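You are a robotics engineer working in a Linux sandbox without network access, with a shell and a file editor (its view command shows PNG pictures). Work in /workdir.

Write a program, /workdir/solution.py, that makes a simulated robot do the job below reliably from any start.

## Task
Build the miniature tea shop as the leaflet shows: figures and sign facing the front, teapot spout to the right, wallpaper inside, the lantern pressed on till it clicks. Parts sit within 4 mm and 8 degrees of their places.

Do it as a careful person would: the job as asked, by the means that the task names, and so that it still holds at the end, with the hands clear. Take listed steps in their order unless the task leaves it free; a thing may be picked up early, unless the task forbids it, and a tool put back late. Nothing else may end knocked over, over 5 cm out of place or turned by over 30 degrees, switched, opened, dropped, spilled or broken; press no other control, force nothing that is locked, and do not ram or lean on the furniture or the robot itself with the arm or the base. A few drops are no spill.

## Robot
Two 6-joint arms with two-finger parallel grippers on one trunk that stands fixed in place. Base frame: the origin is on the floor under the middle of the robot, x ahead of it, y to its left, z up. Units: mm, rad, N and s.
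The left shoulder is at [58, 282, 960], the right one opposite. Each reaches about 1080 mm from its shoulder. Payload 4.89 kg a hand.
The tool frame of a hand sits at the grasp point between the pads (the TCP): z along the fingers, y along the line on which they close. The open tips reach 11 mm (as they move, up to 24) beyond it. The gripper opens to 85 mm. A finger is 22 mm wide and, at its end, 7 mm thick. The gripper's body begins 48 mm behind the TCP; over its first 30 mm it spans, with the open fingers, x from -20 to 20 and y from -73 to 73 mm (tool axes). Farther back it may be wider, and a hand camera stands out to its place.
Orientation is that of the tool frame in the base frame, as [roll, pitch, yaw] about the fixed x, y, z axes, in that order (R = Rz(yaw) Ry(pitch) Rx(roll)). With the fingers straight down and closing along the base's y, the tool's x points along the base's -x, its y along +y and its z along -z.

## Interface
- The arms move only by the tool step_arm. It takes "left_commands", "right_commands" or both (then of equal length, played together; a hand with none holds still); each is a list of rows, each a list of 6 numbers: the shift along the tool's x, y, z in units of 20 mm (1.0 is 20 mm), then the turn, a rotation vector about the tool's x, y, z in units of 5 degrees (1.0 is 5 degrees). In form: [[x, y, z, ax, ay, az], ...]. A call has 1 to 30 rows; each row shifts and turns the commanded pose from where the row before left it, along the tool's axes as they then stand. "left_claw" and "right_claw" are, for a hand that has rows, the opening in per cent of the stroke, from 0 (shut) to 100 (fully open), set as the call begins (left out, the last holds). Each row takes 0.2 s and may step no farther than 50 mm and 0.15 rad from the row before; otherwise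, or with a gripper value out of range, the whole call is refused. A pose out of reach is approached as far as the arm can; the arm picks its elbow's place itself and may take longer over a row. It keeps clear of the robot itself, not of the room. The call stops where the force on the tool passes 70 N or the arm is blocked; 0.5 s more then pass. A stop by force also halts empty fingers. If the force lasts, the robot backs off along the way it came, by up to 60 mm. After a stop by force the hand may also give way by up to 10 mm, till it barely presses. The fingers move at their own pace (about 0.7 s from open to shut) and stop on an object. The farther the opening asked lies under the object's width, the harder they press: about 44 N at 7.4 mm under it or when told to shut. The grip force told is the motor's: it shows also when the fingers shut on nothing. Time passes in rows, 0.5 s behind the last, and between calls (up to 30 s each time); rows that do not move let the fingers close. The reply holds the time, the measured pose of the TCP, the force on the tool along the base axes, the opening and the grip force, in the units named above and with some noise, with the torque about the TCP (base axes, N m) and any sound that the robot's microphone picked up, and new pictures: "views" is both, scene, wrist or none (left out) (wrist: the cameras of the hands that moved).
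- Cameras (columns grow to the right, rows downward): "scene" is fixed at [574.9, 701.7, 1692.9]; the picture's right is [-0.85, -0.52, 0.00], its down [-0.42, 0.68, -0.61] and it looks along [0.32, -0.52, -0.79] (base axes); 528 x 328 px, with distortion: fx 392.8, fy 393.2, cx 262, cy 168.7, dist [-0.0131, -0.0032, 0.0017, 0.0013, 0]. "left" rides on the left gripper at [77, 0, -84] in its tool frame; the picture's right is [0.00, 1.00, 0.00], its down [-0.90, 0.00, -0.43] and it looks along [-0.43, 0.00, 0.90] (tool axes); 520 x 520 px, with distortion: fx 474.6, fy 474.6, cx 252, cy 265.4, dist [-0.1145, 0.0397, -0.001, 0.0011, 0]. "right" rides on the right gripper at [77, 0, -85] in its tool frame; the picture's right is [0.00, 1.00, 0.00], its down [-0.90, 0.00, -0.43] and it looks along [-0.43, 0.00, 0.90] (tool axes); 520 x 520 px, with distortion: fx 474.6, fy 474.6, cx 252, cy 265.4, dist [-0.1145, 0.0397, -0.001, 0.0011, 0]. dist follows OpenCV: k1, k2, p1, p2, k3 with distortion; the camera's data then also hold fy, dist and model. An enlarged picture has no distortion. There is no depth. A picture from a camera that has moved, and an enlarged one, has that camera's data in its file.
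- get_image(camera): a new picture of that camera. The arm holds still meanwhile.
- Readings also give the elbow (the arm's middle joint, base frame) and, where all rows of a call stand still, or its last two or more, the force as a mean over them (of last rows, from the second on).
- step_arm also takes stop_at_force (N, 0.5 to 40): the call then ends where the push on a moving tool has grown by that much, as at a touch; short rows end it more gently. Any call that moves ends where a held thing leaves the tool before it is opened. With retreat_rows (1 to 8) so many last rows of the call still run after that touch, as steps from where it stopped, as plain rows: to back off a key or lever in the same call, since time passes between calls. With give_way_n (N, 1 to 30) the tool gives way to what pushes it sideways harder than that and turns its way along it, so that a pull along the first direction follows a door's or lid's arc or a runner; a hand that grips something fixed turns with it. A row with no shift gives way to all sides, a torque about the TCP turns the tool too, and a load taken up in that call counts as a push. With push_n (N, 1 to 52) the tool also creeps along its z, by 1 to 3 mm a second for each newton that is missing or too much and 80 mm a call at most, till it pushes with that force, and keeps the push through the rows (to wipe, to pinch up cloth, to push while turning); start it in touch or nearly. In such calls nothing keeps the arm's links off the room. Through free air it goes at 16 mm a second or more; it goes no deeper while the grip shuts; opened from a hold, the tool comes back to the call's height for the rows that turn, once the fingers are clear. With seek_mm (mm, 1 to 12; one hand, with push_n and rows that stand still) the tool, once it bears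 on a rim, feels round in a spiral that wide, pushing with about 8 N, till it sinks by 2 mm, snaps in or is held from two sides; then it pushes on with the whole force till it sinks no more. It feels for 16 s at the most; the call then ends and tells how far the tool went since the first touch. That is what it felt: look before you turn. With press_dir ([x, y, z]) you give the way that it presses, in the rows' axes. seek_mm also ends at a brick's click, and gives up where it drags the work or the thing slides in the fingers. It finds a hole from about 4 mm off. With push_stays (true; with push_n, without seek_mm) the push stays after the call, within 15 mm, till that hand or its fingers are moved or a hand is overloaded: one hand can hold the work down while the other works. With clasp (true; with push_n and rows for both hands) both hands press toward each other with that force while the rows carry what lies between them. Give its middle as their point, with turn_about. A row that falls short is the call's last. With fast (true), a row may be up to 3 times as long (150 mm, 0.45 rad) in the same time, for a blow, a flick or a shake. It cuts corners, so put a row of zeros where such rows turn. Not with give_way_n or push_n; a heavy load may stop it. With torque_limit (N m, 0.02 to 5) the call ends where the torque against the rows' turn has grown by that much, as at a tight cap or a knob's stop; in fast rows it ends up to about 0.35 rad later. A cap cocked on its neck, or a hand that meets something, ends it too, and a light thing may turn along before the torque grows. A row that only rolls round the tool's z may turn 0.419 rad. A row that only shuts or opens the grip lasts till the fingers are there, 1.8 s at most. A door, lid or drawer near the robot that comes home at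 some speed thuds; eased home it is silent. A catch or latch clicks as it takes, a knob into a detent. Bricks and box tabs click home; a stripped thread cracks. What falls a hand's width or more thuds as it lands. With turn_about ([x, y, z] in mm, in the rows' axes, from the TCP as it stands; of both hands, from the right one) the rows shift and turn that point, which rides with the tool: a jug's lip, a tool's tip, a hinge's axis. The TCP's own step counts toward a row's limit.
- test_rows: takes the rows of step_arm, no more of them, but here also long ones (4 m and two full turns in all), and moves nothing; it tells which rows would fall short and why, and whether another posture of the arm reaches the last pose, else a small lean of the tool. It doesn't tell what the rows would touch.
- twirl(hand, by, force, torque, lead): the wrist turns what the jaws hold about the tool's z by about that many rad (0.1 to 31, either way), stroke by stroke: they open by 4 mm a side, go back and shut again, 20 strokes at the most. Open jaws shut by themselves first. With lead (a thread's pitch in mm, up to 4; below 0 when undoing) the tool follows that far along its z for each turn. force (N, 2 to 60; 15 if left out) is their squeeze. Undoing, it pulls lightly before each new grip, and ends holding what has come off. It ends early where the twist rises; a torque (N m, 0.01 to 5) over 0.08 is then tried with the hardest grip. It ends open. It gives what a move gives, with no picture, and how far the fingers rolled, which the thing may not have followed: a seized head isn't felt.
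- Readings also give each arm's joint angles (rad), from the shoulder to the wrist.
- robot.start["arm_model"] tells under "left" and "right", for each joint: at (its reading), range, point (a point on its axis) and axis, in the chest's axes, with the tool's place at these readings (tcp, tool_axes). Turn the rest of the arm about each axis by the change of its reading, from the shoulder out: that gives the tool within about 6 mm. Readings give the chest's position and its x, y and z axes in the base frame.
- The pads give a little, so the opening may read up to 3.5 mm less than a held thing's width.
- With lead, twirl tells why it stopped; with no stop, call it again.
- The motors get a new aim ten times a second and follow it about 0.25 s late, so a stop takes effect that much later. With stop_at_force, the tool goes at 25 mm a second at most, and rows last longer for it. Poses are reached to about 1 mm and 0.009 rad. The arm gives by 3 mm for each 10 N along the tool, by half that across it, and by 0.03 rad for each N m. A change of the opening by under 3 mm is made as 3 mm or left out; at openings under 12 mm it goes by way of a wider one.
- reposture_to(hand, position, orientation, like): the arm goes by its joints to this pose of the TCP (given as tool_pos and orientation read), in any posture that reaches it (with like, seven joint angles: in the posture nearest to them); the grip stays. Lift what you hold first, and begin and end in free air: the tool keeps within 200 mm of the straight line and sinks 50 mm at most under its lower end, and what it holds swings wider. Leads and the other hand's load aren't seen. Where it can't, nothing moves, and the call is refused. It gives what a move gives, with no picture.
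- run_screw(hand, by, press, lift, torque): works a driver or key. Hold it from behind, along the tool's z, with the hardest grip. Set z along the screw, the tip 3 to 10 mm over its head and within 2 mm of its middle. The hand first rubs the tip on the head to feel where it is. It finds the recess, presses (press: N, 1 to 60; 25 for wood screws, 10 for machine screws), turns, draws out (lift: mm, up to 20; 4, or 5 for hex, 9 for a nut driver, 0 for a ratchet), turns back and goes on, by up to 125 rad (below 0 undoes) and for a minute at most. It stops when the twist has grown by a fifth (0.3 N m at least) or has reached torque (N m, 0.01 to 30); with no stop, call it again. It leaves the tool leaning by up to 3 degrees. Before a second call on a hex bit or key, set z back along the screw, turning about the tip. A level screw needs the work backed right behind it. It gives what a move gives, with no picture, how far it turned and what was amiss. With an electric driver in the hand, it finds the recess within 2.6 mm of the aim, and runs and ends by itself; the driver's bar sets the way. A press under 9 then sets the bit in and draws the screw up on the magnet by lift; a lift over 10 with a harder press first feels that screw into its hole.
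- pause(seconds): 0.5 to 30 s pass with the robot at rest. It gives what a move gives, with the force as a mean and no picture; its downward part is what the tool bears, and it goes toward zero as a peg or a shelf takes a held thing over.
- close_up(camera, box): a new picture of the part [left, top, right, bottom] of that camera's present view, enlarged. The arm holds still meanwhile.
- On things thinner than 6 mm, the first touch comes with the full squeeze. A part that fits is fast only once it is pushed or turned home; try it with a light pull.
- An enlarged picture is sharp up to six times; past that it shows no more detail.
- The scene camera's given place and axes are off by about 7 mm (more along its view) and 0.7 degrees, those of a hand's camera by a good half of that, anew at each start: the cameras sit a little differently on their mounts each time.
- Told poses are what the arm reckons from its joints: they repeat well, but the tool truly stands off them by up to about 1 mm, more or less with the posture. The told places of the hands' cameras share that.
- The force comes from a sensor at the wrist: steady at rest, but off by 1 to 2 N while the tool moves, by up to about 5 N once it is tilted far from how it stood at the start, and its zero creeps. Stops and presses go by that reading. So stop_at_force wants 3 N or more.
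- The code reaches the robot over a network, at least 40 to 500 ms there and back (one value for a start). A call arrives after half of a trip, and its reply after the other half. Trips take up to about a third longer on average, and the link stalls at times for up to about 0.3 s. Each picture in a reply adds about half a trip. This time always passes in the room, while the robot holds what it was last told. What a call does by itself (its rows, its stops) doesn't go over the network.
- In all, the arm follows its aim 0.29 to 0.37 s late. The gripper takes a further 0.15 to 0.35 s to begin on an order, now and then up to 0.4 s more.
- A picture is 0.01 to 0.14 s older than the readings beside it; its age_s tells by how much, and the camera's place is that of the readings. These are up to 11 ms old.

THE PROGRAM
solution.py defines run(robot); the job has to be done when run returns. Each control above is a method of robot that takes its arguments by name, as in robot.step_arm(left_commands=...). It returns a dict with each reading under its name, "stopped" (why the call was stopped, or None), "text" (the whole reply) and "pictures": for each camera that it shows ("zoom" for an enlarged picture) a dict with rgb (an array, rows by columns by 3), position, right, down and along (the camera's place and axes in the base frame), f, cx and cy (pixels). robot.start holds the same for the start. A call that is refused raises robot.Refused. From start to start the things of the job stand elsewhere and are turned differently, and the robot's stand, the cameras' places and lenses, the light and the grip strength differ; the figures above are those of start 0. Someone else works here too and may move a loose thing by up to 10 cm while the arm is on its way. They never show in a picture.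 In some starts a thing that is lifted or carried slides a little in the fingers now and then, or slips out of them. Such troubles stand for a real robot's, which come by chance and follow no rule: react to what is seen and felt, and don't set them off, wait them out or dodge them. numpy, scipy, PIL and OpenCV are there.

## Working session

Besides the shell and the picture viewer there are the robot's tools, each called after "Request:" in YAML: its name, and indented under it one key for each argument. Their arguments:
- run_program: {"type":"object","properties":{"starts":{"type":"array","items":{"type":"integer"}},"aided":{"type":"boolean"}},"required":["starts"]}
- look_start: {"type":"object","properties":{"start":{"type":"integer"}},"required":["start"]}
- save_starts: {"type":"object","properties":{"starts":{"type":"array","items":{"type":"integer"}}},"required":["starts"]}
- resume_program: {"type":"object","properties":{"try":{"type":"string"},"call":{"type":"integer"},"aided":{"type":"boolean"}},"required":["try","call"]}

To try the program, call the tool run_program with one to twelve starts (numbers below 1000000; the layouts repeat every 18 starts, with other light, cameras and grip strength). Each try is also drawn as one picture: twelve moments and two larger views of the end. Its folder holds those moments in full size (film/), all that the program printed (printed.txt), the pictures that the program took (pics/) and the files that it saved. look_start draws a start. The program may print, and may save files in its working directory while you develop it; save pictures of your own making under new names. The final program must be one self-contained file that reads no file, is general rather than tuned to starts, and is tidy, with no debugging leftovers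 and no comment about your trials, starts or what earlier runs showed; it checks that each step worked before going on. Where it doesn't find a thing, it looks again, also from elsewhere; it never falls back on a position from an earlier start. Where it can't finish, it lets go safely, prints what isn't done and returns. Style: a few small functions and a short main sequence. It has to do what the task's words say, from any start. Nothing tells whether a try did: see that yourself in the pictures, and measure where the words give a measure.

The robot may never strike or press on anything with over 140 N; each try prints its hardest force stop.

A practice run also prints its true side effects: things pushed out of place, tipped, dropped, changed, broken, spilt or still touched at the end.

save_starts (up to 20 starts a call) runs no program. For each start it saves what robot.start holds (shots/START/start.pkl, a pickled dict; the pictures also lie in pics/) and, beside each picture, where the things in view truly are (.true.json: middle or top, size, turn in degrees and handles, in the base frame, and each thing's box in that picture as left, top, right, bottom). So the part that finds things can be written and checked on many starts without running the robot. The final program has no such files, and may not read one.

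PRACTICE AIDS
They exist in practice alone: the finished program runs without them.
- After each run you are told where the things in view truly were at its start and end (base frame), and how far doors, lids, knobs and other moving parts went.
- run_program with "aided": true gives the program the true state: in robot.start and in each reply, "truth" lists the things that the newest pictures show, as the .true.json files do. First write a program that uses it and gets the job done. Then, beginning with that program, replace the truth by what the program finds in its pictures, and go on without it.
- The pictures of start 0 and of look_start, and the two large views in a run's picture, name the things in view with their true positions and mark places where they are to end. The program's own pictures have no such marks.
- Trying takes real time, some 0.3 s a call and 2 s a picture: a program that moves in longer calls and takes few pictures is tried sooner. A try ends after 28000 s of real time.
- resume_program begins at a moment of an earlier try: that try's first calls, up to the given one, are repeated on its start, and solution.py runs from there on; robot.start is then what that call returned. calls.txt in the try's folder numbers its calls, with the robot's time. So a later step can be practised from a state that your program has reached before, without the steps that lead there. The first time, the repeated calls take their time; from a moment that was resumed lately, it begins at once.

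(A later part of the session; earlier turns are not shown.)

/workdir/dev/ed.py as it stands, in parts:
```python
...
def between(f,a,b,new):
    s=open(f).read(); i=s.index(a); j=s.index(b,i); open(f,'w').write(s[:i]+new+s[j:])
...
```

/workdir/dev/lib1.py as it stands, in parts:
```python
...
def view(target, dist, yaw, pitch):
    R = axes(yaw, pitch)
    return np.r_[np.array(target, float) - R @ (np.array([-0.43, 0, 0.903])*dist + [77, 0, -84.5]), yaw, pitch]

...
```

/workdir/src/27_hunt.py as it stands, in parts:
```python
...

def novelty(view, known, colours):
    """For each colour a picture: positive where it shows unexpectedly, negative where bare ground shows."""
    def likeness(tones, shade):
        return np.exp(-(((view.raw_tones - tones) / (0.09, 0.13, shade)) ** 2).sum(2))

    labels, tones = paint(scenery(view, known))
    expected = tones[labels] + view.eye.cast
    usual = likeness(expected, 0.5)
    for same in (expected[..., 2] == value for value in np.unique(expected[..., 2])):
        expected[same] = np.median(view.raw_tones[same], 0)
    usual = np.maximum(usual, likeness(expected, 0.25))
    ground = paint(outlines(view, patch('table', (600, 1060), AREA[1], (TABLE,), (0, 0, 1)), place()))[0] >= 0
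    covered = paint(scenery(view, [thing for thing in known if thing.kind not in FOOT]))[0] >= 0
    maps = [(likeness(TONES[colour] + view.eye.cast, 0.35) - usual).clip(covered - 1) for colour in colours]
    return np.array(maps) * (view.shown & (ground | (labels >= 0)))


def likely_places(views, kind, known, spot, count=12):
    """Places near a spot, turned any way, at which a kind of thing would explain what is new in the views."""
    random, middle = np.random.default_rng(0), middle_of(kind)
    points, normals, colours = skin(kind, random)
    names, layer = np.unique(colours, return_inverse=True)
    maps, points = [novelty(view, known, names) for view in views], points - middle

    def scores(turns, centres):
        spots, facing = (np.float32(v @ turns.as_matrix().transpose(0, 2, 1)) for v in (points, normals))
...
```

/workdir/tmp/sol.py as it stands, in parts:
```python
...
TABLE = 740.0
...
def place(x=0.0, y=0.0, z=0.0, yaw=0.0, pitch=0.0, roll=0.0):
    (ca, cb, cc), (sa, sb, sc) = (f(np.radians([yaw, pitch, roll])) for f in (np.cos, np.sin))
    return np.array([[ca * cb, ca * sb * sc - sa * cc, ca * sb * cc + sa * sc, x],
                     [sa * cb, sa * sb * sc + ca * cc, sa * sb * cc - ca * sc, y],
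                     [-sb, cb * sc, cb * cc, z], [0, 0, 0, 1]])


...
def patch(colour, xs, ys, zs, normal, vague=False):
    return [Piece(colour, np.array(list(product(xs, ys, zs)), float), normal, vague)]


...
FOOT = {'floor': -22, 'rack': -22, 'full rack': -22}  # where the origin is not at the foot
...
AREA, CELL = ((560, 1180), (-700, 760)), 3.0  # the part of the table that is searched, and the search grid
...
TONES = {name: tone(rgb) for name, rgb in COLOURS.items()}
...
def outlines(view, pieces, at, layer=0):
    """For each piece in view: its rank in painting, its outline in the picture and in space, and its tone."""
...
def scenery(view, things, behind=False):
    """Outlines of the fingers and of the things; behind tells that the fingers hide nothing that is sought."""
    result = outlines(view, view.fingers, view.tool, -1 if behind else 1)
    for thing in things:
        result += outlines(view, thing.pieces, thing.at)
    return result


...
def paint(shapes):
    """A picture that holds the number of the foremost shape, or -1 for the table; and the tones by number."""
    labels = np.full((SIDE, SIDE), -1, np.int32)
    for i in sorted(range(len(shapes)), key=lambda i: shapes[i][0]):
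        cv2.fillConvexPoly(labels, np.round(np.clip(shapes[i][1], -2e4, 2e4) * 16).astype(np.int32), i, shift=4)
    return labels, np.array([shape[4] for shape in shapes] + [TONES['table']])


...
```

```bash
cd /workdir; sed -n 281,560p src/50_shop.py; cat dev/debug.py dev/build.sh dev/ed.py
```

```text
        return arm.tool[2, 3] - pose[2, 3] < (4.5 if engage else 20)

    def let_go(self, plan):
        plan.arm.grip(plan.width + 8)
        plan.arm.lift(20, step=7)
        plan.arm.lift(HOVER - 20)

    def deliver(self, load, plan, goal, support=None, engage=0.0, berth=0.0):
        """Brings the load to the goal, which lies on the table or on a support."""
        arm, seat = plan.arm, support and inv(support.at) @ goal
        hover = support.at @ place(y=-berth) @ seat if support else goal
        self.travel(arm, raised(hover @ inv(load.held), engage + 24), load)
        for again in range(5):
            if support:
                goal = self.inspect(arm, load, support, again) @ seat
            arrived = holds(plan) and self.lower(arm, load, goal, engage)
            if not holds(plan):
                raise Trouble(f'the {load.thing.kind} slipped out of the fingers')
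            if arrived:
                return
            arm.lift((goal @ inv(load.held) - arm.aim)[2, 3] + engage + 25, step=4)
        raise Trouble(f'the {load.thing.kind} does not go into its place')

    def put_back(self, load, plan):
        """Returns a load to where it was taken from; failing that, sets it down under the hand."""
        thing = load.thing
        try:
            self.deliver(load, plan, thing.at, thing.base, RACK_SLOT if thing.base else 0)
        except Trouble:
            if holds(plan):
                plan.arm.lift(-3 * HOVER, step=5, stop_at_force=5)
        self.let_go(plan)

    def confirm(self, thing, arm):
        """Makes sure that a thing stands where it was put: at a glance if it is round, else from several sides."""
        meant = thing.local
        if SYMMETRY[thing.kind] or not (self.refit(thing, [arm.look()]) and sits(thing.kind, thing.local, meant)):
            thing.local = meant
            self.study(thing)
        if thing.base:
            if not sits(thing.kind, thing.local, meant):
                raise Trouble(f'the {thing.kind} does not sit right')
            thing.local = meant

    def carry(self, thing, plan, step=None):
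        """Moves a thing by a plan, to a spot on the table or into a step's seat."""
        support = step and self.support(step)
        seat = inv(support.at) @ plan.goal if step else plan.goal
        load = self.take(thing, plan)
        try:
            self.deliver(load, plan, plan.goal, *((support, step.engage, step.berth) if step else ()))
        except Trouble:
            if holds(plan):
                self.put_back(load, plan)
            raise
        self.let_go(plan)
        thing.local, thing.base = seat, support
        self.confirm(thing, plan.arm)

    # ---- making room and getting within reach

    def free_places(self, thing, keep_off):
        """Places on the table with room for the thing and the fingers, each with a cost."""
        taken, places = [footprint(other) for other in self.others(thing)] + list(keep_off), []
        yaws = [yaw_of(thing.at), *range(0, SYMMETRY[thing.kind], 45)]
        shapes = [footprint(Thing(thing.kind, place(yaw=yaw))) for yaw in yaws]
        widened = [[outline_of(shape, margin=margin) for margin in (10, 16, 24, 32)] for shape in shapes]
        radius, low, high = np.linalg.norm(widened[0][-1], axis=1).max(), self.table.min(0), self.table.max(0)
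        for spot in np.float32(list(product(np.arange(low[0], high[0], 15), np.arange(low[1], high[1], 15)))):
            gaps = [distance_to(other, spot) for other in taken]
            if distance_to(self.table, spot) > -12 or min(gaps) < 25:
                continue
            around = [other for other, gap in zip(taken, gaps) if gap < radius]
            for yaw, shape, wider in zip(yaws, shapes, widened):
                room = sum(not any(overlap(outline + spot, other) for other in around) for outline in wider)
                if room and max(distance_to(self.table, spot + corner / 2) for corner in shape[::len(shape) // 4]) < 5:
                    cost = np.linalg.norm(spot - thing.at[:2, 3]) / 300 + 0.1 * (yaw != yaws[0]) - 0.4 * room
                    places.append((cost, place(*spot, TABLE, yaw)))
        return places

    def relay_plan(self, thing, step=None, keep_off=()):
        """A plan that puts a thing on a free spot; with a step, one from where it can be taken to its seat."""
        before, after = Terrain(self.others()), Terrain(self.others(thing))
        seat, arms = step and self.support(step).at @ step.seat, [self.nearest_arm(thing.at[:2, 3])]
        if step:
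            arms.append(min(self.arms, key=lambda arm: reach_cost(arm, thing.kind, seat)))

        def handiness(entry):
            return entry[0] + max(0, max(np.linalg.norm(arm.base - entry[1][:2, 3]) for arm in arms) - 860) / 40

        for _, goal in sorted(self.free_places(thing, keep_off), key=handiness)[:400:3]:
            plan = best_plan(self.arms, thing, goal, before, after)
            onward = plan and step and best_plan(self.arms, Thing(thing.kind, plan.goal), seat, after, after, step.rise)
            if plan and (not step or onward and onward.cost < ROUGH):
                return plan
        raise Trouble(f'there is no way to move the {thing.kind}')

    def slide(self, slab, handle, goal):
        """Clears the way, then draws the floor or the rack over the table by something fixed in it."""
        if footprint_shift(slab, goal) < 8:
            return
        lane = swept(slab, goal, 10)
        for thing in self.loose():
            if not thing.base and overlap(footprint(thing), lane):
                self.orient(thing)
                self.carry(thing, self.relay_plan(thing, keep_off=[lane]))
        plan = best_plan(self.arms, handle, goal @ inv(slab.at) @ handle.at, Terrain(self.others()), Terrain([]))
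        if not plan:
            raise Trouble(f'there is no grip to draw the {slab.kind} by')
        self.seize(handle, plan)
        arm, start = plan.arm, plan.arm.tool
        arm.follow([at @ inv(slab.at) @ arm.aim for at in stages(slab.at, goal, 30)[1:]], stop_at_force=25)
        slab.at = upright(arm.tool @ inv(start) @ slab.at, slab.at[2, 3])
        self.let_go(plan)
        self.study(slab)
        if footprint_shift(slab, goal) > 15:
            raise Trouble(f'the {slab.kind} did not come along')

    def wall_cost(self, rack, floor):
        """How hard it is to bring the remaining walls from the rack to the floor, with those at these places."""
        return sum(3 * reach_cost(self.left, step.kind, rack @ place(x, y, -RACK_SLOT), floor @ step.seat)
                   for step, (_, x, y) in list(zip(WALLS, RACKED))[3 - len(self.loose('long wall', 'short wall')):])

    def floor_goal(self):
        """The place for the floor that has all seats within reach, with the least to be cleared away."""
        loose = [(footprint(thing), 4 if thing.kind == 'awning' else 1) for thing in self.loose() if not thing.base]
        drawn = place(-110) @ self.rack.at
        rack, rack_lane = footprint(self.rack), swept(self.rack, drawn, 5)
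        gap = min(6, min(distance_to(a, corner) for a, b in permutations([rack, footprint(self.floor)])
                         for corner in b) - 1)
        best = (np.inf, self.floor.at)
        for x, y, turn in product(range(0, -221, -10), range(-120, 121, 15), (0, -14, 14, -28, 28)):
            moved, stays = Thing('floor', place(x, y) @ self.floor.at @ place(yaw=turn)), x == y == turn == 0
            shape, lane = footprint(moved), swept(self.floor, moved.at, 10)
            if not stays and (overlap(swept(self.floor, moved.at, gap), rack)
                              or lane[:, 0].min() < self.table[:, 0].min() - 10):
                continue
            cost = 3 * overlap(shape, rack_lane) + (not stays) * (
                1 + np.hypot(x, y) / 300 + abs(turn) / 30 + sum(n for other, n in loose if overlap(other, lane)))
            for step in FURNISHINGS:
                beyond = np.linalg.norm(self.right.base - (moved.at @ step.seat)[:2, 3]) - 890
                cost += min(1.5, (max(beyond, 0) / 130) ** 2)
            if cost < best[0]:
                cost += self.wall_cost(drawn, moved.at) + 3 * reach_cost(self.left, 'awning', moved.at @ AWNING.seat)
            if cost < best[0]:
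                best = (cost, moved.at)
        return best[1]

    def rack_goal(self):
        """The place for the rack that has the walls within reach."""
        best = (np.inf, self.rack.at)
        for x, y in product(range(0, -171, -10), range(-30, 91, 15)):
            goal, stays = place(x, y) @ self.rack.at, x == y == 0
            if not stays and overlap(swept(self.rack, goal, 5), footprint(self.floor)):
                continue
            blocked = any(overlap(swept(self.rack, goal, 10), footprint(thing)) for thing in self.loose('awning'))
            cost = (not stays) * (1 + np.hypot(x, y) / 300 + 3 * blocked)
            cost += self.wall_cost(goal, self.floor.at)
            if cost < best[0]:
                best = (cost, goal)
        return best[1]

    # ---- the steps

    def fetch_floor(self):
        self.slide(self.floor, self.floor, self.floor_goal())

    def move_rack(self, goal=None):
        self.slide(self.rack, self.loose('sign')[0], self.rack_goal() if goal is None else goal)

    def direct_plan(self, thing, step):
        plan = best_plan(self.arms, thing, self.support(step).at @ step.seat, Terrain(self.others()),
                         Terrain(self.others(thing)), step.rise)
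        return plan if plan and plan.cost < ROUGH else None

    def install(self, step):
        thing = self.loose(step.kind)[0]
        self.orient(thing)
        if thing.base is self.rack and not self.direct_plan(thing, step):
            self.move_rack()
        elif not self.direct_plan(thing, step):
            self.carry(thing, self.relay_plan(thing, step))
        plan = self.direct_plan(thing, step)
        if not plan:
            raise Trouble(f'there is no grip that brings the {thing.kind} to its seat')
        for arm in self.arms:
            arm.heard.clear()
        self.carry(thing, plan, step)
        self.fitted.append(thing)

    def press_lantern(self):
        """Presses on the lantern's cap with the shut finger tips, harder and harder, till it clicks."""
        cap = apply(next(thing for thing in self.fitted if thing.kind == 'lantern').at, (0, 0, 28))
        poses = np.array([hand_pose(*cap, yaw, tilt) @ place(-9 * np.sign(tilt), 0, -tip_reach(0))
                          for tilt in TILTS for yaw in range(0, 360, 20)])
        costs = [Terrain(self.others()).costs(arm, raised(poses, 4), (0,)) + np.arange(len(poses)) / 30
                 for arm in self.arms]
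        side, index = np.unravel_index(np.argmin(costs), np.shape(costs))
        arm, pose = self.arms[side], poses[index]
        self.park(self.partner(arm))
        self.travel(arm, raised(pose, 30), opening=0)
        arm.go(raised(pose, -3), step=3, stop_at_force=5)
        for force in (15, 25, 35, 45, 52):
            if not self.clicked:
                arm.press(force)
        arm.lift(HOVER, step=10)
        if not self.clicked:
            raise Trouble('the lantern did not click')

    @property
    def clicked(self):
        return any(word in sound for arm in self.arms for sound in arm.heard for word in ('snap', 'click'))

    def withdraw(self):
        """Takes the hands up from the work and aside; one may have to wait for the other."""
        for arm in self.arms:
            if arm.tool[2, 3] < TABLE + 200:
                arm.lift(HOVER, step=15)
        for arm in self.arms * 2:
            with suppress(Trouble):
                self.park(arm)

    def attempt(self, action, *arguments):
        """Does one part of the job; after a mishap it looks the table over and begins that part again."""
        for tries_left in reversed(range(TRIES)):
            try:
                if tries_left < TRIES - 1 and self.table is not None:
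                    self.take_stock()
                return action(*arguments)
            except Trouble as trouble:
                print(f'Mishap: {trouble}.')
                self.withdraw()
                if not tries_left:
                    raise


def holds(plan):
    return plan.width - 4.5 < plan.arm.opening < plan.width + 3


def sits(kind, at, meant, shift=3.0, angle=5.0):
    """Whether a thing's foot is within the shift, and its turn and lean are within the angle, of what is meant."""
    off, foot = inv(meant) @ at, foot_of(kind)
    turn = wrap(yaw_of(off), SYMMETRY[kind]) if SYMMETRY[kind] else 0
    return np.linalg.norm(apply(off, foot) - foot, axis=1).max() < shift and max(abs(turn), lean_of(off)) < angle


def build(shop):
    shop.attempt(shop.survey)
    shop.attempt(shop.fetch_floor)
    for step in FURNISHINGS:
        shop.attempt(shop.install, step)
    shop.attempt(shop.press_lantern)
    shop.attempt(shop.take_stock)
    rack_home = shop.rack.at
    shop.attempt(shop.move_rack)
    for step in WALLS:
        shop.attempt(shop.install, step)
    shop.attempt(shop.move_rack, rack_home)
    shop.attempt(shop.install, AWNING)
    shop.attempt(shop.install, SIGN)


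def run(robot):
    shop = Workshop(robot)
    try:
        build(shop)
    except (Trouble, robot.Refused) as trouble:
        print(f'Stopped: {trouble}. Not fitted: {", ".join(thing.kind for thing in shop.loose())}.')
    shop.withdraw()


# ======== dev harness ========
import pickle, sys, time, traceback, copy, os
np.set_printoptions(suppress=True, precision=1, linewidth=220)
_log = open('log.txt', 'w')
_S = dict(calls=0, pics=[], shop=None, depth=0, truth=None, t=0)
def LOG(*a):
    print(f"[{_S['calls']}|{_S['t']:.0f}]" + ' ' * _S['depth'], *a, file=_log, flush=True)
def _fmt(v):
    if isinstance(v, Thing): return f'{v.kind}{_fmt(v.at) if v.known else None}'
    if isinstance(v, Load): return 'L' + str(np.r_[v.held[:3, 3]].round(1))
    if isinstance(v, Arm): return v.name
    if isinstance(v, Step): return v.kind
    if isinstance(v, Plan):
        g = Rotation.from_matrix((v.grip @ DOWN)[:3, :3]).as_euler('xyz', degrees=True)
        return f'Plan({v.cost:.1f} {v.arm.name} w{v.width} yaw{g[2]:.0f} tilt{-g[1]:.0f} x{v.grip[0,3]:.0f} ->{_fmt(v.goal)})'
    if isinstance(v, np.ndarray) and v.shape == (4, 4): return f'({v[0,3]:.1f},{v[1,3]:.1f},{v[2,3]:.1f},{yaw_of(v):.1f})'
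    if isinstance(v, (list, tuple)): return '[' + ','.join(_fmt(x) for x in v[:22]) + ']'
    if isinstance(v, (float, np.floating)): return f'{v:.2f}'
    if isinstance(v, (View, Terrain, Eye, Workshop)): return type(v).__name__[0]
    if isinstance(v, np.ndarray) and v.size > 6: return 'arr'
    return str(v)
class _Robot:
    def __init__(s, r): s.r, s.start, s.Refused = r, r.start, r.Refused
    def __getattr__(s, n):
        f = getattr(s.r, n)
        def g(**k):
            r = f(**k); _S['calls'] += 1; _S['t'] = r.get('time_s', _S['t'])
            if r.get('truth'): _S['tr'] = r['truth']
            if r.get('pictures'): _S['truth'] = r.get('truth'); _S['pic'] = list(r['pictures'].values())[0]
            odd = [l for l in r['text'].split('\n') if l and not l.startswith(('left', 'right', 'time', 'chest'))]
            h = 'left' if 'left_commands' in k else 'right'
            extra = {a: b for a, b in k.items() if 'commands' not in a and a != 'press_dir'}
            if n == 'step_arm' and (r['stopped'] or odd or 'push_n' in k or extra.get(h + '_claw') == 0):
                tail = [l for l in r['text'].split('\n') if l and not l.startswith(('left', 'right', 'time', 'chest'))]
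                LOG('  ~', h, extra, 'pos', r[h + '_tool_pos'], 'F', r[h + '_force'], 'T', r[h + '_wrist_torque'], 'open', r[h + '_opening'], ' | '.join(tail).replace('the commanded pose', 'cp').replace('the force on the tool changed by as much as was asked; cp now lies on the row\'s line, as far along as the tool got', 'touch')[:260])
            return r
        return g
def _trace(owner, name, result=True):
    f = getattr(owner, name) if owner else globals()[name]
    def g(*a, **k):
        args = [x for x in a if not isinstance(x, Workshop)]
        if result != 'only': LOG(name, *map(_fmt, args), *[f'{x}={_fmt(y)}' for x, y in k.items()])
        _S['depth'] += 1
        try: r = f(*a, **k)
        except Trouble as e:
            if not getattr(e, 'seen', 0): LOG('!! TROUBLE', e); e.seen = 1
            raise
        finally: _S['depth'] -= 1
        if result == 'only': LOG(name, *map(_fmt, args), '=', _fmt(r))
        elif result and r is not None: LOG(' =', _fmt(r))
        return r
    if owner: setattr(owner, name, g)
    else: globals()[name] = g
for _n in TRACE.split():
    if hasattr(Workshop, _n.rstrip('=')): _trace(Workshop, _n.rstrip('='), 'only' if _n.endswith('=') else True)
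    elif _n.rstrip('=') in globals(): _trace(None, _n.rstrip('='), 'only' if _n.endswith('=') else True)
_look = Arm.look
def _look2(arm):
    v = _look(arm); shop = _S['shop']; fr = sys._getframe(1); names = []
    while fr and len(names) < 8: names.append(fr.f_code.co_name); fr = fr.f_back
    names = [n for n in names if n not in ('g', '<listcomp>')]
    pic = dict(_S['pic']); pic['rgb'] = cv2.imencode('.png', pic['rgb'])[1]
    pickle.dump(dict(pic=pic, hand=arm.name, tool=arm.tool, opening=arm.opening, mount=arm.eye.mount, cast=arm.eye.cast, by=names, truth=_S['truth'], calls=_S['calls'],
                     things=[(t.kind, t.at, t.pieces is not MODELS[t.kind]) for t in shop.others()]), open(f'v{len(_S["pics"]):03d}.pkl', 'wb'))
    LOG(f'  pic v{len(_S["pics"]):03d}', arm.name, names[0]); _S['pics'].append(1)
    _check_truth(shop)
    return v
Arm.look = _look2
_init = Workshop.__init__
def _init2(shop, robot):
    _init(shop, robot); _S['shop'] = shop
Workshop.__init__ = _init2
def _checkpoint(shop, name):
    ix = lambda t: shop.things.index(t) if t in shop.things else None
    pickle.dump(dict(things=[(t.kind, t.local, ix(t.base)) for t in shop.things], fitted=[ix(t) for t in shop.fitted], table=shop.table,
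                     eyes=[(a.eye.mount, a.eye.cast) for a in shop.arms], calls=_S['calls']), open(f'ck_{name}.pkl', 'wb'))
    LOG('checkpoint', name)
def _restore(robot, f):
    shop, c = Workshop(robot), pickle.load(open(f, 'rb'))
    for t, (k, local, base) in zip(shop.things, c['things']): t.local, t.base = local, None if base is None else shop.things[base]
    shop.fitted, shop.table = [shop.things[i] for i in c['fitted']], c['table']
    for a, e in zip(shop.arms, c['eyes']): a.eye.mount, a.eye.cast = e
    _S['calls'] = c['calls']
    return shop
_KIND={'shop floor':'floor','tea urn':'urn','cat figure':'cat','frog figure':'frog','rabbit figure':'rabbit','striped awning':'awning','shop sign':'sign','slotted wall block':'rack'}
def _kind(t):
    k = t['name'].replace('miniature ', '').replace('small ', ''); return _KIND.get(k, k)
def _mid(kind, at):
    p = apply(at, corners_of(kind)); return (p.min(0) + p.max(0)) / 2
def _true_off(kind, at):
    c = [t for t in _S['truth'] or [] if _kind(t) == kind]
    if not c: return None
    t = min(c, key=lambda t: np.linalg.norm(_mid(kind, at) - t['centre']))
    return np.r_[t['centre'] - _mid(kind, at), wrap(t['yaw'] - yaw_of(at), SYMMETRY[kind] or 1e-3), t['tilt']]
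def _check_truth(shop):
    for th in shop.others():
        if th is _S.get('carried') or shop.table is None or th.kind in ('stool', 'short wall') and sum(_kind(t) == th.kind for t in _S['truth'] or []) < 2: continue
        o = _true_off(th.kind, th.at)
        if o is not None and (abs(o[:3]).max() > 9 or o[4] > 5):
            if np.abs(_S.setdefault('told', {}).get(id(th), 0) - o).max() > 6: LOG('MOVED', _fmt(th), o)
            _S['told'][id(th)] = o
_take = Workshop.take
def _take2(shop, thing, plan):
    _S['carried'] = thing; return _take(shop, thing, plan)
Workshop.take = _take2
_confirm = Workshop.confirm
def _confirm2(shop, thing, arm):
    _S['carried'] = None; meant = thing.at
    try: _confirm(shop, thing, arm)
    finally: LOG('  placed', thing.kind, 'true-meant', _true_off(thing.kind, meant))
Workshop.confirm = _confirm2
_sits = sits
def sits(kind, at, meant, *a):
    r = _sits(kind, at, meant, *a)
    if not a: LOG('  sits', kind, r, untwist(inv(meant) @ at))
    return r
_inspect, _locate, _in_hand = Workshop.inspect, Workshop.locate, Workshop.in_hand
def _spy(f, store):
    def g(*a, **k):
        fit0, out = globals()['fit'], []
        def spy(*a, **k): out.append(fit0(*a, **k)); return out[-1]
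        globals()['fit'] = spy
        try: r = f(*a, **k)
        finally: globals()['fit'] = fit0; _S.setdefault(store, []).append(round(max(o[1] for o in out), 2))
        _S[store + 'r'] = _S.get(store + 'r', []) + [r]
        return r
    return g
Workshop.locate, Workshop.in_hand = _spy(_locate, 'loc'), _spy(_in_hand, 'inh')
def _inspect2(shop, arm, load, support, aside):
    old, oldheld, before = load.seen, load.held, support.at; _S.update(loc=[], inh=[], inhr=[])
    at = _inspect(shop, arm, load, support, aside)
    own = [] if load.thing.kind in SUNK else ['SLID' if load.seen is not old else 'still', untwist(inv(old) @ _S['inhr'][0])]
    LOG('  inspect', support.kind, untwist(inv(before) @ at), f"{_S['loc'][0]:.2f}", *own,
        *(['aside', untwist(inv(oldheld) @ load.held), _S['loc'][1:]] if len(_S['loc']) > 1 else []), _S['inh'], 'true', _true_off(load.thing.kind, arm.tool @ load.held))
    return at
Workshop.inspect = _inspect2
_lower = Workshop.lower
def _lower2(shop, arm, load, goal, engage):
    r = _lower(shop, arm, load, goal, engage); LOG('  lowered', load.thing.kind, r, untwist(inv(goal) @ arm.tool @ load.held)); return r
Workshop.lower = _lower2
_fu = fit_upright
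def fit_upright(*a, **k):
    r = _fu(*a, **k); _S['merit'] = r.merit; return r
_far = fit_any_way_round
def fit_any_way_round(sights, thing, *a):
    r = _far(sights, thing, *a)
    if sys._getframe(1).f_code.co_name in ('study', 'take_stock'): LOG('  way', thing.kind, f'm{r.merit:.2f}', untwist(inv(a[0]) @ r.at)[[0, 1, 5]], len(sights))
    return r
_refit = Workshop.refit
def _refit2(shop, thing, views):
    b = thing.at; r = _refit(shop, thing, views); d = untwist(inv(b) @ thing.at)
    if len(views) == 1 or not r or abs(d).max() > 3: LOG('  refit', _fmt(thing), f"m{_S['merit']:.2f} d{d[[0, 1, 5]]}" + ('' if r else ' FAILED'))
    return r
Workshop.refit = _refit2
_install = Workshop.install
def _install2(shop, step):
    _checkpoint(shop, len(shop.fitted)); return _install(shop, step)
Workshop.install = _install2
_survey = Workshop.survey
def _survey2(shop):
    _survey(shop); _checkpoint(shop, 's'); LOG('mounts', *[untwist(a.eye.mount).round(2).tolist() for a in shop.arms]); LOG(_fmt(shop.things))
Workshop.survey = _survey2
_run = run
def run(robot):
    t0 = time.time()
    try: (globals().get('experiment') or _run)(_Robot(robot))
    except Exception:
        LOG(traceback.format_exc()); print(traceback.format_exc()[-500:])
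    LOG('end; real', round(time.time() - t0))
#!/bin/bash
# build.sh            -> final file;  build.sh dev [experiment.py] -> with the logging harness
cd /workdir; cat src/*.py > solution.py
if [ "$1" = dev ]; then cat dev/trace.py dev/debug.py $2 >> solution.py; fi
python -m py_compile solution.py
def sub(f,a,b):
    s=open(f).read(); assert s.count(a)==1,(f,a,s.count(a)); open(f,'w').write(s.replace(a,b))
def between(f,a,b,new):
    s=open(f).read(); i=s.index(a); j=s.index(b,i); open(f,'w').write(s[:i]+new+s[j:])
H,M,V,Q,A,P,S,D=['/workdir/src/'+n+'.py' for n in '00_head 10_models 20_vision 25_search 30_arm 40_plan 50_shop'.split()]+['/workdir/dev/debug.py']
```

```bash
cd /workdir; cat dev/t26.py dev/t27.py dev/t28.py dev/t.py dev/trace.py dev/e2.py dev/show.py dev/pick.py; ls runs | tail -30
```

```text
from t import *
CASES=[('022',range(2,6),'short wall',(837,248),-1),('021_start82',range(164,170),'short wall',(923,66),0),('021_start73',range(164,170),'short wall',(787,84),0),('021_start76',range(150,156),'short wall',(837,248),-1),('021_start77',range(64,70),'counter',(747,40),0)]
ims=[]
for r,ix,kind,spot,which in [CASES[int(a)] for a in sys.argv[1:]] or CASES:
    vs=[vload(r,i) for i in ix]; known=list(vs[0].things)
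    c=[t for t in known if t.kind==kind]
    lost=c[0] if len(c)==1 else min(c,key=lambda t:np.linalg.norm(t.at[:2,3]-((869,344) if which else (880,430))))
    known.remove(lost); t0=time.time()
    L=likely_places(vs,kind,known,spot); t1=time.time()
    f=fit_fallen(vs,kind,known,spot); m=apply(f.at,middle_of(kind))
    print(r,'first',apply(L[0],middle_of(kind)).round(),'fit',m.round(1),'up',f.at[2,:3],'m %.2f'%f.merit,f.count,'t %.0f %.0f'%(t1-t0,time.time()-t1),[(t['centre'],t['tilt']) for v in vs for t in v.d['truth'] or [] if kind.split()[0] in t['name'] and np.linalg.norm(m-t['centre'])<80][:1])
    th=Thing(kind,f.at)
    for v in sorted(vs,key=lambda v:np.linalg.norm(v.project(m)[0]-290))[:2]:
        im=draw(v,[th],s=2); ims.append(crop(v,im,m,95,out=230))
mont(ims,6)
from t import *
CASES=[('022',(2,4),'short wall',-1),('021_start82',(168,),'short wall',0),('021_start73',(168,),'short wall',0),('021_start76',(154,),'short wall',-1),('021_start77',(68,),'counter',0)]
ims=[];ms=[]
for r,ix,kind,which in CASES:
  for i in ix:
    v=vload(r,i); known=list(v.things); c=[t for t in known if t.kind==kind]
    lost=c[0] if len(c)==1 else min(c,key=lambda t:np.linalg.norm(t.at[:2,3]-((869,344) if which else (880,430))))
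    known.remove(lost); names=sorted(set(skin(kind,np.random.default_rng(0))[2])); n=novelty(v,known,names).max(0)
    im=np.dstack([(-n).clip(0)*120,n.clip(0)*255,n.clip(0)*255]).astype(np.uint8)[::-1,::-1]
    ms.append(cv2.resize(im,(230,230),interpolation=cv2.INTER_AREA)); ims.append(cv2.resize(draw(v,[],s=1)[::-1,::-1],(230,230),interpolation=cv2.INTER_AREA))
mont(ims+ms,6)
from t import *
np.set_printoptions(precision=3)
def at(r,i,name,x,y,h=3):
    v=vload(r,i); u,w=int(579-x*580/230),int(579-y*580/230); t=(v.raw_tones-v.eye.cast)[w-h:w+h+1,u-h:u+h+1].reshape(-1,3); print(name,t.mean(0),t.std(0))
at('022',2,'wall side',110,88);at('022',2,'table',45,150,20);at('022',2,'table shadow',100,108);at('022',2,'long back',125,55);at('022',2,'rack',150,205)
at('022',4,'wall side',315-230,155);at('022',4,'table',400-230,170,20);at('022',4,'shadow',318-230,172)
at('021_start76',154,'pink lit',1072-920,170,2);at('021_start76',154,'panel lit',1086-920,139,2);at('021_start76',154,'table',1000-920,170,20)
for c in 'table beige cream pink panel oak wood grey white'.split(): print(c,TONES[c],end='; ')
import sys, pickle, glob, time
from types import SimpleNamespace as NS
src=''.join(open(f).read() for f in sorted(glob.glob('/workdir/src/*.py')))
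open('/workdir/tmp/sol.py','w').write(src); sys.path.insert(0,'/workdir/tmp')
import sol
from sol import *
np.set_printoptions(suppress=True,precision=2,linewidth=200)
def load(f): return pickle.load(open(f,'rb'))
def toolof(r,h):
    a=np.degrees(r[h+'_orientation']); return place(*r[h+'_tool_pos'],a[2],a[1],a[0])
def oldview(f,eye=None):
    p=load(f); h=p['hand']; return View(p,eye or Eye(),toolof(p['reading'],h),p['reading'][h+'_opening'])
KIND={'shop floor':'floor','tea urn':'urn','cat figure':'cat','frog figure':'frog','rabbit figure':'rabbit','long wall':'long wall','short wall':'short wall','striped awning':'awning','shop sign':'sign','slotted wall block':'rack'}
def truth_things(truth):
    out=[]
    for t in truth:
        k=t['name'].replace('miniature ','').replace('small ',''); k=KIND.get(k,k)
        if k not in MODELS: continue
        z=762 if k in('floor','rack') else t['foot_top_z'][0]
        out.append(Thing(k,place(*t['centre'][:2],z,t['yaw'])))
    return out
def draw(view,things,behind=False,colour=(0,255,255),im=None,s=2):
    if im is None: im=cv2.resize(np.clip(view.rgb,0,255).astype(np.uint8)[...,::-1],None,fx=s,fy=s,interpolation=cv2.INTER_CUBIC)
    for t in things:
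        own=outlines(view,t.pieces,t.at)
        if not own: continue
        oth=scenery(view,[o for o in things if o is not t],behind)
        for p in edge_marks(view,own,oth)[1]:
            cv2.circle(im,tuple(int(round(v)) for v in (p+.5)*s-.5),0,colour,-1)
    return im
def crop(view,im,P,half,s=2,out=300):
    uv,d=view.project(np.array(P,float)); h=half*view.f/d*s; c=(uv+.5)*s
    k=out/(2*h); M=np.array([[-k,0,out/2+k*c[0]],[0,-k,out/2+k*c[1]]])
    return cv2.warpAffine(im,M,(out,out),flags=cv2.INTER_LINEAR)
def mont(ims,cols,f='/workdir/tmp/a.png'):
    ims=list(ims)
    while len(ims)%cols: ims.append(ims[0]*0)
    cv2.imwrite(f,np.vstack([np.hstack(ims[i:i+cols]) for i in range(0,len(ims),cols)]))
def run_dir(r): return sorted(glob.glob(f'/workdir/runs/{r}*'))[0]
def vload(r,i,mount=None):
    d=load(f'{run_dir(r)}/v{i:03d}.pkl'); p=dict(d['pic']); p['rgb']=cv2.imdecode(p['rgb'],1)
    e=Eye(); e.mount,e.cast=d['mount'] if mount is None else mount,d['cast']
    v=View(p,e,d['tool'],d['opening']); v.things=[Thing(t[0],t[1],Thing('floor',np.eye(4)) if t[2] else None) for t in d['things']]; v.d=d; v.truth=truth_things(d['truth'] or [])
    return v
def label(im,s):
    im=np.ascontiguousarray(im); cv2.putText(im,s,(3,14),0,.5,(0,255,255),1); return im

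TRACE = 'install slide study seize take_stock press_lantern relay_plan= floor_goal= rack_goal= learn_mount='
def experiment(robot):
    shop = _restore(robot, '/workdir/runs/021_start76/ck_17.pkl')
    try:
        shop.install(WALLS[2])
    except Trouble as e:
        print(e)
        shop.withdraw()
        shop.views_of(shop.left, (860, 260, TABLE + 30), 340, (0, -120, 120, -180, -60, 60), 4)
from t import *
# show.py run cols scale i j k...  : pictures with the models as believed at the NEXT picture (i+ = next state)
r,cols,s=sys.argv[1],int(sys.argv[2]),float(sys.argv[3]); ims=[]
for a in sys.argv[4:]:
    v=vload(r,int(a.rstrip('+-'))); th=vload(r,int(a[:-1])+1).things if a[-1]=='+' else [] if a[-1]=='-' else v.things
    im=draw(v,th,behind=v.d['opening']<60,s=s)[::-1,::-1]; m=int(25*s)
    ims.append(label(im[m:-m,m:-m],f"{a} {v.d['hand']} {v.d['by'][0]}"))
mont(ims,cols)
from t import *
# pick.py cols scale run:i run:i ...  plain pictures from several runs
ims=[]
for a in sys.argv[3:]:
    r,i=a.split(':'); v=vload(r,int(i)); s=float(sys.argv[2]); im=draw(v,[],s=s)[::-1,::-1]; m=int(25*s); ims.append(label(im[m:-m,m:-m],a))
mont(ims,int(sys.argv[1]))
011_start28
011_start29
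012_start31
013_start31
014_start31
015_start31
016_start31
017_start37
018_start38
018_start41
018_start50
019_start54
019_start56
019_start57
019_start64
020_start72
020_start74
020_start75
020_start78
020_start81
020_start82
021_start72
021_start73
021_start76
021_start77
021_start79
021_start82
021_start84
021_start89
022_start76
```

```bash
cd /workdir/dev; python pick.py 5 0.6 022:2 022:4 021_start82:168 021_start73:168 021_start77:68; cat sum.py
```

```text
import sys,glob,re
# sum.py RUNPREFIX... : only the odd lines of the logs
def nums(s): return [float(x) for x in re.findall(r'-?\d+\.?\d*',s)]
for pre in sys.argv[1:]:
  for d in sorted(glob.glob(f'/workdir/runs/{pre}*')):
    print('==',d.split('/')[-1]); cur=''; seen=None
    for l in open(d+'/log.txt'):
        l=re.sub(r' +',' ',l.rstrip()); l=re.sub(r'\.0\b','',l); l=re.sub(r'(\d)\.(?=[ \]])',r'\1',l); b=l.split('] ',1)[-1]; show=False
        if b.startswith(('install','slide','press_l')): cur=b.split('(')[0].replace('install ','')
        if 'TROUBLE' in b or b.startswith(('end;','take_stock','Traceback','MOVED')) or 'Error' in b: show=True
        elif b.startswith('~'):
            if 'seek_mm' in b: show=True; l=l.split('~')[0]+'seek '+(re.search(r'touch: (\[.*?\])',b) or [0,'?'])[1]+b.split('):')[-1][:28]
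            elif 'heard' in b: show=True; l=l.split('~')[0]+re.search(r'\{.*?\}',b)[0]+' '+b[b.index('heard'):][:40]
            elif 'stopped' in b and 'touch' not in b: show=True; l=l.split('~')[0]+b[b.index('stopped'):][:80]
        elif b.startswith('refit'):
            m=float(re.search(r' m(\d\.?\d*)',b)[1]); dd=nums(b.split(' d[')[1]); show=m<.22 or max(map(abs,dd[:2]))>2.2 or abs(dd[2])>3.5
        elif b.startswith('inspect'):
            n=nums(b); show='SLID' in b or n[6]<.6 or max(map(abs,n[:3]))>2.2 or 'aside' in b and max(map(abs,nums(b.split('aside')[1])[:6]))>1.6
        elif b.startswith('way'): n=nums(b); show=n[0]<.22 or max(map(abs,n[1:3]))>3.5 or abs(n[3])>5 or n[4]<3
        elif b.startswith('sits'): show='False' in b
        elif b.startswith('placed'): n=nums(b.split('meant')[1]); show=len(n)==5 and (n.__setitem__(2,n[2]+3*('cake' in b)) or max(map(abs,n[:3]))>2.9 or abs(n[3])>3.5 or n[4]>1)
        elif b.startswith('lowered'): show='False' in b or abs(nums(b)[2])>1.9
        if show: print(f'{cur}:',l[:200])
```

View /workdir/tmp/a.png

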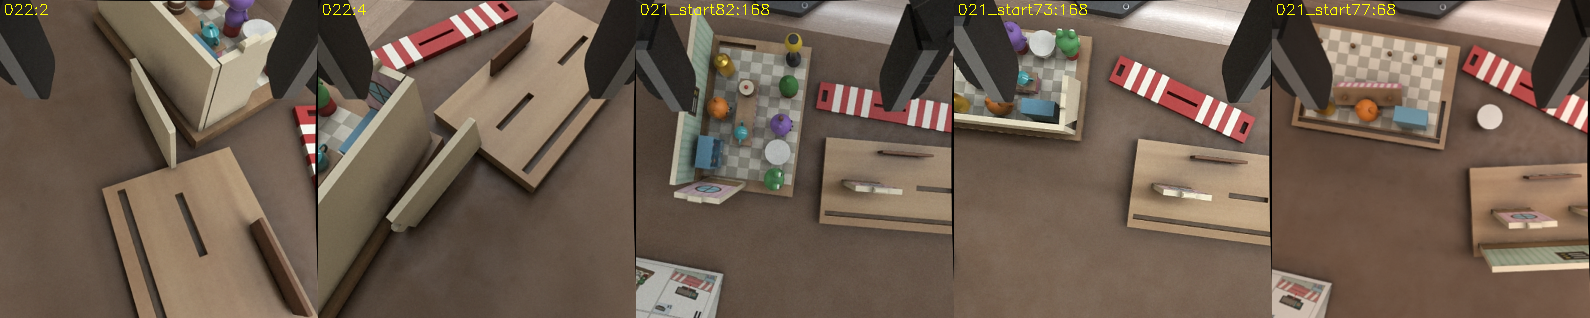

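```bash
cd /workdir; python dev/sum.py 017 018 019 020 021 | grep -E "^==|left the tool|SLID|slipped" | cut -c1-170
```

```text
== 017_start37
== 018_start38
urn: [81|234] inspect floor [ 1.7 -0.1 -0.3 0 0.1 -1.5] 0.97 SLID [ 0.5 -0.4 -1.5 -1 0.3 0 ] 0.63
long wall: [440|897] inspect floor [ 0.4 -1.9 0.4 -0.1 0.1 1.5] 0.88 SLID [10 -0.4 0.2 -0.1 -4.4 0.2] 0.76 aside [ 3.5 -1.3 0.9 -0.2 -0 0.3] 0.81 0.75
short wall: [462|940] inspect floor [-0.6 3.8 0.1 0 0 -0.1] 0.85 SLID [ 0.6 -0.5 1 -0.1 -0.8 0.1] 0.66
== 018_start41
long wall: [503|1057] inspect floor [-0.6 -0 0.5 -0 0 -0.2] 0.78 SLID [ 0.5 -0 5 0 -0.3 -0.2] 0.62 aside [ 0.4 -0.7 0.9 -0.1 0.1 -0.2] 0.79 0.78
short wall: [525|1100] inspect floor [ 0.3 -1.1 1 0 0 -0 ] 0.87 SLID [ 2.7 -0.1 1.2 0 -2.5 -0 ] 0.49
short wall: [536|1139] inspect floor [ 0.3 -0 1 0 -0 0 ] 0.87 SLID [-9 -0.4 1.8 -0 3.1 0.1] 0.63 aside [-15 -0.6 1.2 -0.1 8.1 0 ] 0.82 0.81
short wall: [558|1175] inspect floor [-0.6 2.1 1.5 -0 -0 0.1] 0.74 SLID [-3.2 0.2 1.5 -0 1.2 0.1] 0.54
sign: [618|1290] inspect awning [ 0.1 -0.1 0.2 -0 -0 0.1] 0.98 SLID [-1 -0 1.9 0 2.1 -0 ] 0.19
== 018_start50
long wall: [457|1055] inspect floor [ 0.5 0.6 -0 0 -0 -0.4] 0.89 SLID [ 4.1 -0.3 1.5 0 -1.9 -0.3] 0.65 aside [ 0.4 -0.2 0.2 -0 0 -0.2] 0.71 0.78
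short wall: [478|1094] inspect floor [ 0 -0.5 0.2 0 -0 -0 ] 0.90 SLID [ 0.8 0.3 -2.2 -0 -0.2 0 ] 0.51
short wall: [499|1148] inspect floor [-0.8 1.6 -0.1 0 -0.1 -1 ] 0.75 SLID [ 2.6 -0.1 -0.6 -0 -1.4 -0.1] 0.62
== 019_start54
== 019_start56
== 019_start57
dresser: [219|554] inspect floor [-3.8 1 0 -0 -0.1 0.6] 0.95 SLID [-0.1 -2.7 -3.2 -3.2 -0 0.1] aside [ -0.2 2 -11.4 1 0 0 ] [0.19, 0.91, 0.9, 0.41] true [ 0.3 0.2 0.7 179
== 019_start64
== 020_start72
== 020_start74
urn: [82|247] inspect floor [ 0.8 0.3 0.3 -0 0 0.2] 0.98 SLID [ 0.5 -0.5 -5.2 -2.5 0.5 0 ] [0.65] true [-0.3 -0 5.6 0 1 ]
== 020_start75
== 020_start78
== 020_start81
counter: [338|911] inspect floor [-0.3 -1 -0.5 0.1 -0 0.4] 0.96 SLID [ 1.3 0.1 -1.9 0.1 -2.7 0.1] [0.67] true [ 0.1 -0.8 0.9 -0.3 3 ]
table: [449|1162] inspect floor [ 0.2 0.6 1.2 0.1 -0.2 -0.3] 0.97 SLID [ 0.2 0 -6.3 0 -1.3 0 ] [0.19] true [-0.9 -0.4 6.8 0 0 ]
== 020_start82
== 021_start72
dresser: [187|524] inspect floor [-0.4 -1.3 -0.1 -0.1 -0.1 -0.1] 0.95 SLID [-0.9 -0.3 -2.3 -0.1 -0.2 -0 ] [0.39] true [-0.8 -0.4 -0.2 0.6 3 ]
table: [383|1005] inspect floor [ 0.1 -0.8 -0.1 0 -0.2 -0.2] 0.98 SLID [-0.1 0.1 2 2.1 1.2 0 ] [0.25] true [-0.1 -1.4 -1.6 0 1 ]
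frog: [432|1111] inspect floor [-0.1 0.9 -0 0 -0 0.2] 0.73 SLID [-0.1 0.1 0.1 -0.3 0.1 -9.1] [0.53] true [ 1.3 -0.8 -0.4 -2.2 0 ]
sign: [758|1888] stopped in row 4 (left hand): the held thing left the tool; cp is now the measur
sign: [758|1888] !! TROUBLE the sign slipped out of the fingers
== 021_start73
counter: [215|550] stopped in row 4 (right hand): the held thing left the tool; cp is now the measu
counter: [215|550] !! TROUBLE the counter slipped out of the fingers
counter: [246|637] inspect floor [ 0.5 0.2 1.4 0 -0 0 ] 0.90 SLID [1.9 0.1 0.4 0 0 0.1] [0.46] true [ 1.5 -13.8 -0.5 -0.2 0 ]
table: [399|983] inspect floor [ 1.6 -0 1.4 0 -0.1 0.3] 0.98 SLID [-1.3 0.5 0.3 2.7 4.8 0 ] [0.32] true [ 0.6 0.4 -0.3 0 0 ]
short wall: [663|1578] stopped in row 7 (left hand): the held thing left the tool; cp is now the measur
short wall: [675|1609] !! TROUBLE the right hand was stopped on its way (stopped in row 7 (left hand): the held thing left the tool; the commanded pose is now the measure
== 021_start76
short wall: [651|1670] !! TROUBLE the left hand was stopped on its way (stopped in row 8 (left hand): the held thing left the tool; the commanded pose is now the measured
== 021_start77
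counter: [262|731] stopped in row 9 (right hand): the held thing left the tool; cp is now the measu
counter: [262|731] !! TROUBLE the right hand was stopped on its way (stopped in row 9 (right hand): the held thing left the tool; the commanded pose is now the measured o
== 021_start79
== 021_start82
counter: [171|478] inspect floor [-0.5 0 -1.6 -0 -0 -0.3] 0.96 SLID [ 0.7 -0.1 -1.6 -0 0.3 -0.2] [0.8] true [-0.1 -0.1 1.6 -0.8 0 ]
stool: [263|716] inspect floor [-0.7 -0.1 -1.3 0 -0 -0.3] 0.98 SLID [-0.7 -0.3 -2.5 -0.1 0.2 0 ] [0.64] true [-0.6 -0.2 2.2 0 0 ]
lantern: [468|1168] inspect floor [ 0.5 -0.2 -1.8 0 0 0 ] 0.96 SLID [ 1.1 -0.3 -2.3 0 1 -0 ] [0.73] true None
short wall: [694|1758] !! TROUBLE the left hand was stopped on its way (stopped in row 4 (left hand): the held thing left the tool; the commanded pose is now the measured
== 021_start84
teapot: [277|733] inspect floor [-0.3 0.1 -0 0.1 -0 -0 ] 0.95 SLID [-1.7 0 1.7 0 2.7 0.3] [0.82] true [-1.2 -0.3 -1.2 -0 0 ]
long wall: [574|1438] stopped in row 4 (left hand): the held thing left the tool; cp is now the measur
long wall: [574|1438] !! TROUBLE the long wall slipped out of the fingers
awning: [785|2034] inspect floor [ 0.2 0.3 -0.2 0.1 -0 0 ] 0.96 SLID [-0 0.1 -4.6 0 -0 0.1] [0.89] true None
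== 021_start89
table: [299|768] inspect floor [ 0.1 -0.1 0.1 0 -0 0 ] 0.92 SLID [ 0.5 -0 -1.9 -0.1 0.1 -0 ] [0.25] true [ 1.1 1.2 2.2 -0 1 ]
awning: [699|1682] inspect floor [ 0.2 -0.1 0.3 0 -0 0 ] 0.95 SLID [ 0.1 -0.1 -6 0 -0.1 0.1] [0.92] true None
```

```bash
cd /workdir/dev; cat > /tmp/p.py <<'EOF'
from ed import *
U='/workdir/src/27_hunt.py'
between(U,'def novelty(','def likely_places(','''def novelty(view, known, colours):
    """For each colour a picture: positive where it shows unexpectedly, negative where bare ground shows."""
    def likeness(tones, hue, shade):
        return np.exp(-(((smooth - tones) / (hue, hue, shade)) ** 2).sum(2))

    smooth = cv2.medianBlur(view.raw_tones, 5)
    labels, tones = paint(scenery(view, known))
    ground = paint(outlines(view, patch('table', (600, 1060), AREA[1], (TABLE,), (0, 0, 1)), place()))[0] >= 0
    wanted, expected = view.shown & (ground | (labels >= 0)), tones[labels]
    for same in [wanted & (expected[..., 2] == value) for value in np.unique(expected[wanted, 2])]:
        expected[same] = np.median(smooth[same], 0)
    odd = cv2.morphologyEx(1 - likeness(expected, 0.045, 0.5), cv2.MORPH_OPEN, np.ones((5, 5)))
    bare = paint(scenery(view, [thing for thing in known if thing.kind not in FOOT]))[0] < 0
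    return wanted * np.array([odd * (0.3 + 0.7 * likeness(TONES[colour] + view.eye.cast, 0.2, 0.4)) * (0.3 + 0.7 * bare)
                              - (1 - odd) * bare for colour in colours])


''')
EOF
python /tmp/p.py 2>&1 || (cp /tmp/p.py p_.py; python p_.py; rm p_.py); python t27.py
```

```text
Traceback (most recent call last):
  File "/tmp/p.py", line 1, in <module>
    from ed import *
ModuleNotFoundError: No module named 'ed'
```

View /workdir/tmp/a.png

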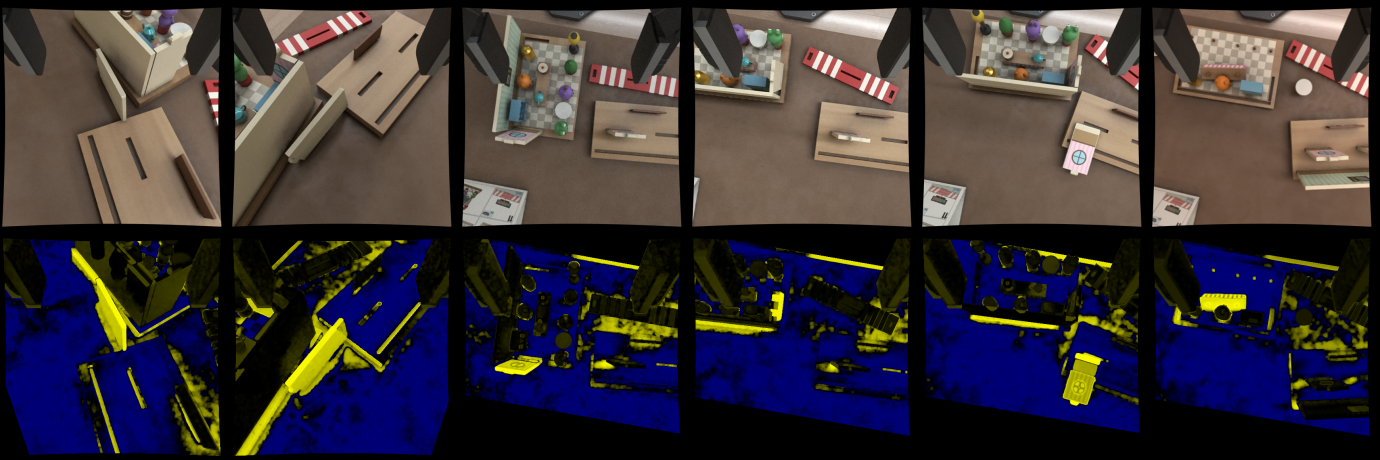

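```bash
cd /workdir/dev; python t26.py
```

```text
022 first [835. 211. 778.] fit [834.1 212.5 780.3] up [-0.21  0.98  0.02] m 0.08 129 t 3 4 []
021_start82 first [930.  64. 846.] fit [932.2  53.7 826.2] up [-0.13 -0.14  0.98] m 0.36 451 t 4 5 []
021_start73 first [816.  50. 830.] fit [771.5  87.3 838.7] up [ 0.89  0.33 -0.31] m 0.13 49 t 4 5 []
021_start76 first [938. 312. 762.] fit [937.7 312.1 765.7] up [-0. -1.  0.] m 0.36 751 t 4 4 [([938.0, 313.0, 766.0], 90)]
021_start77 first [760.  39. 767.] fit [769.1  39.4 773. ] up [-0.24 -0.09  0.97] m 0.25 122 t 4 5 [([765.0, 43.0, 787.0], 36)]
```

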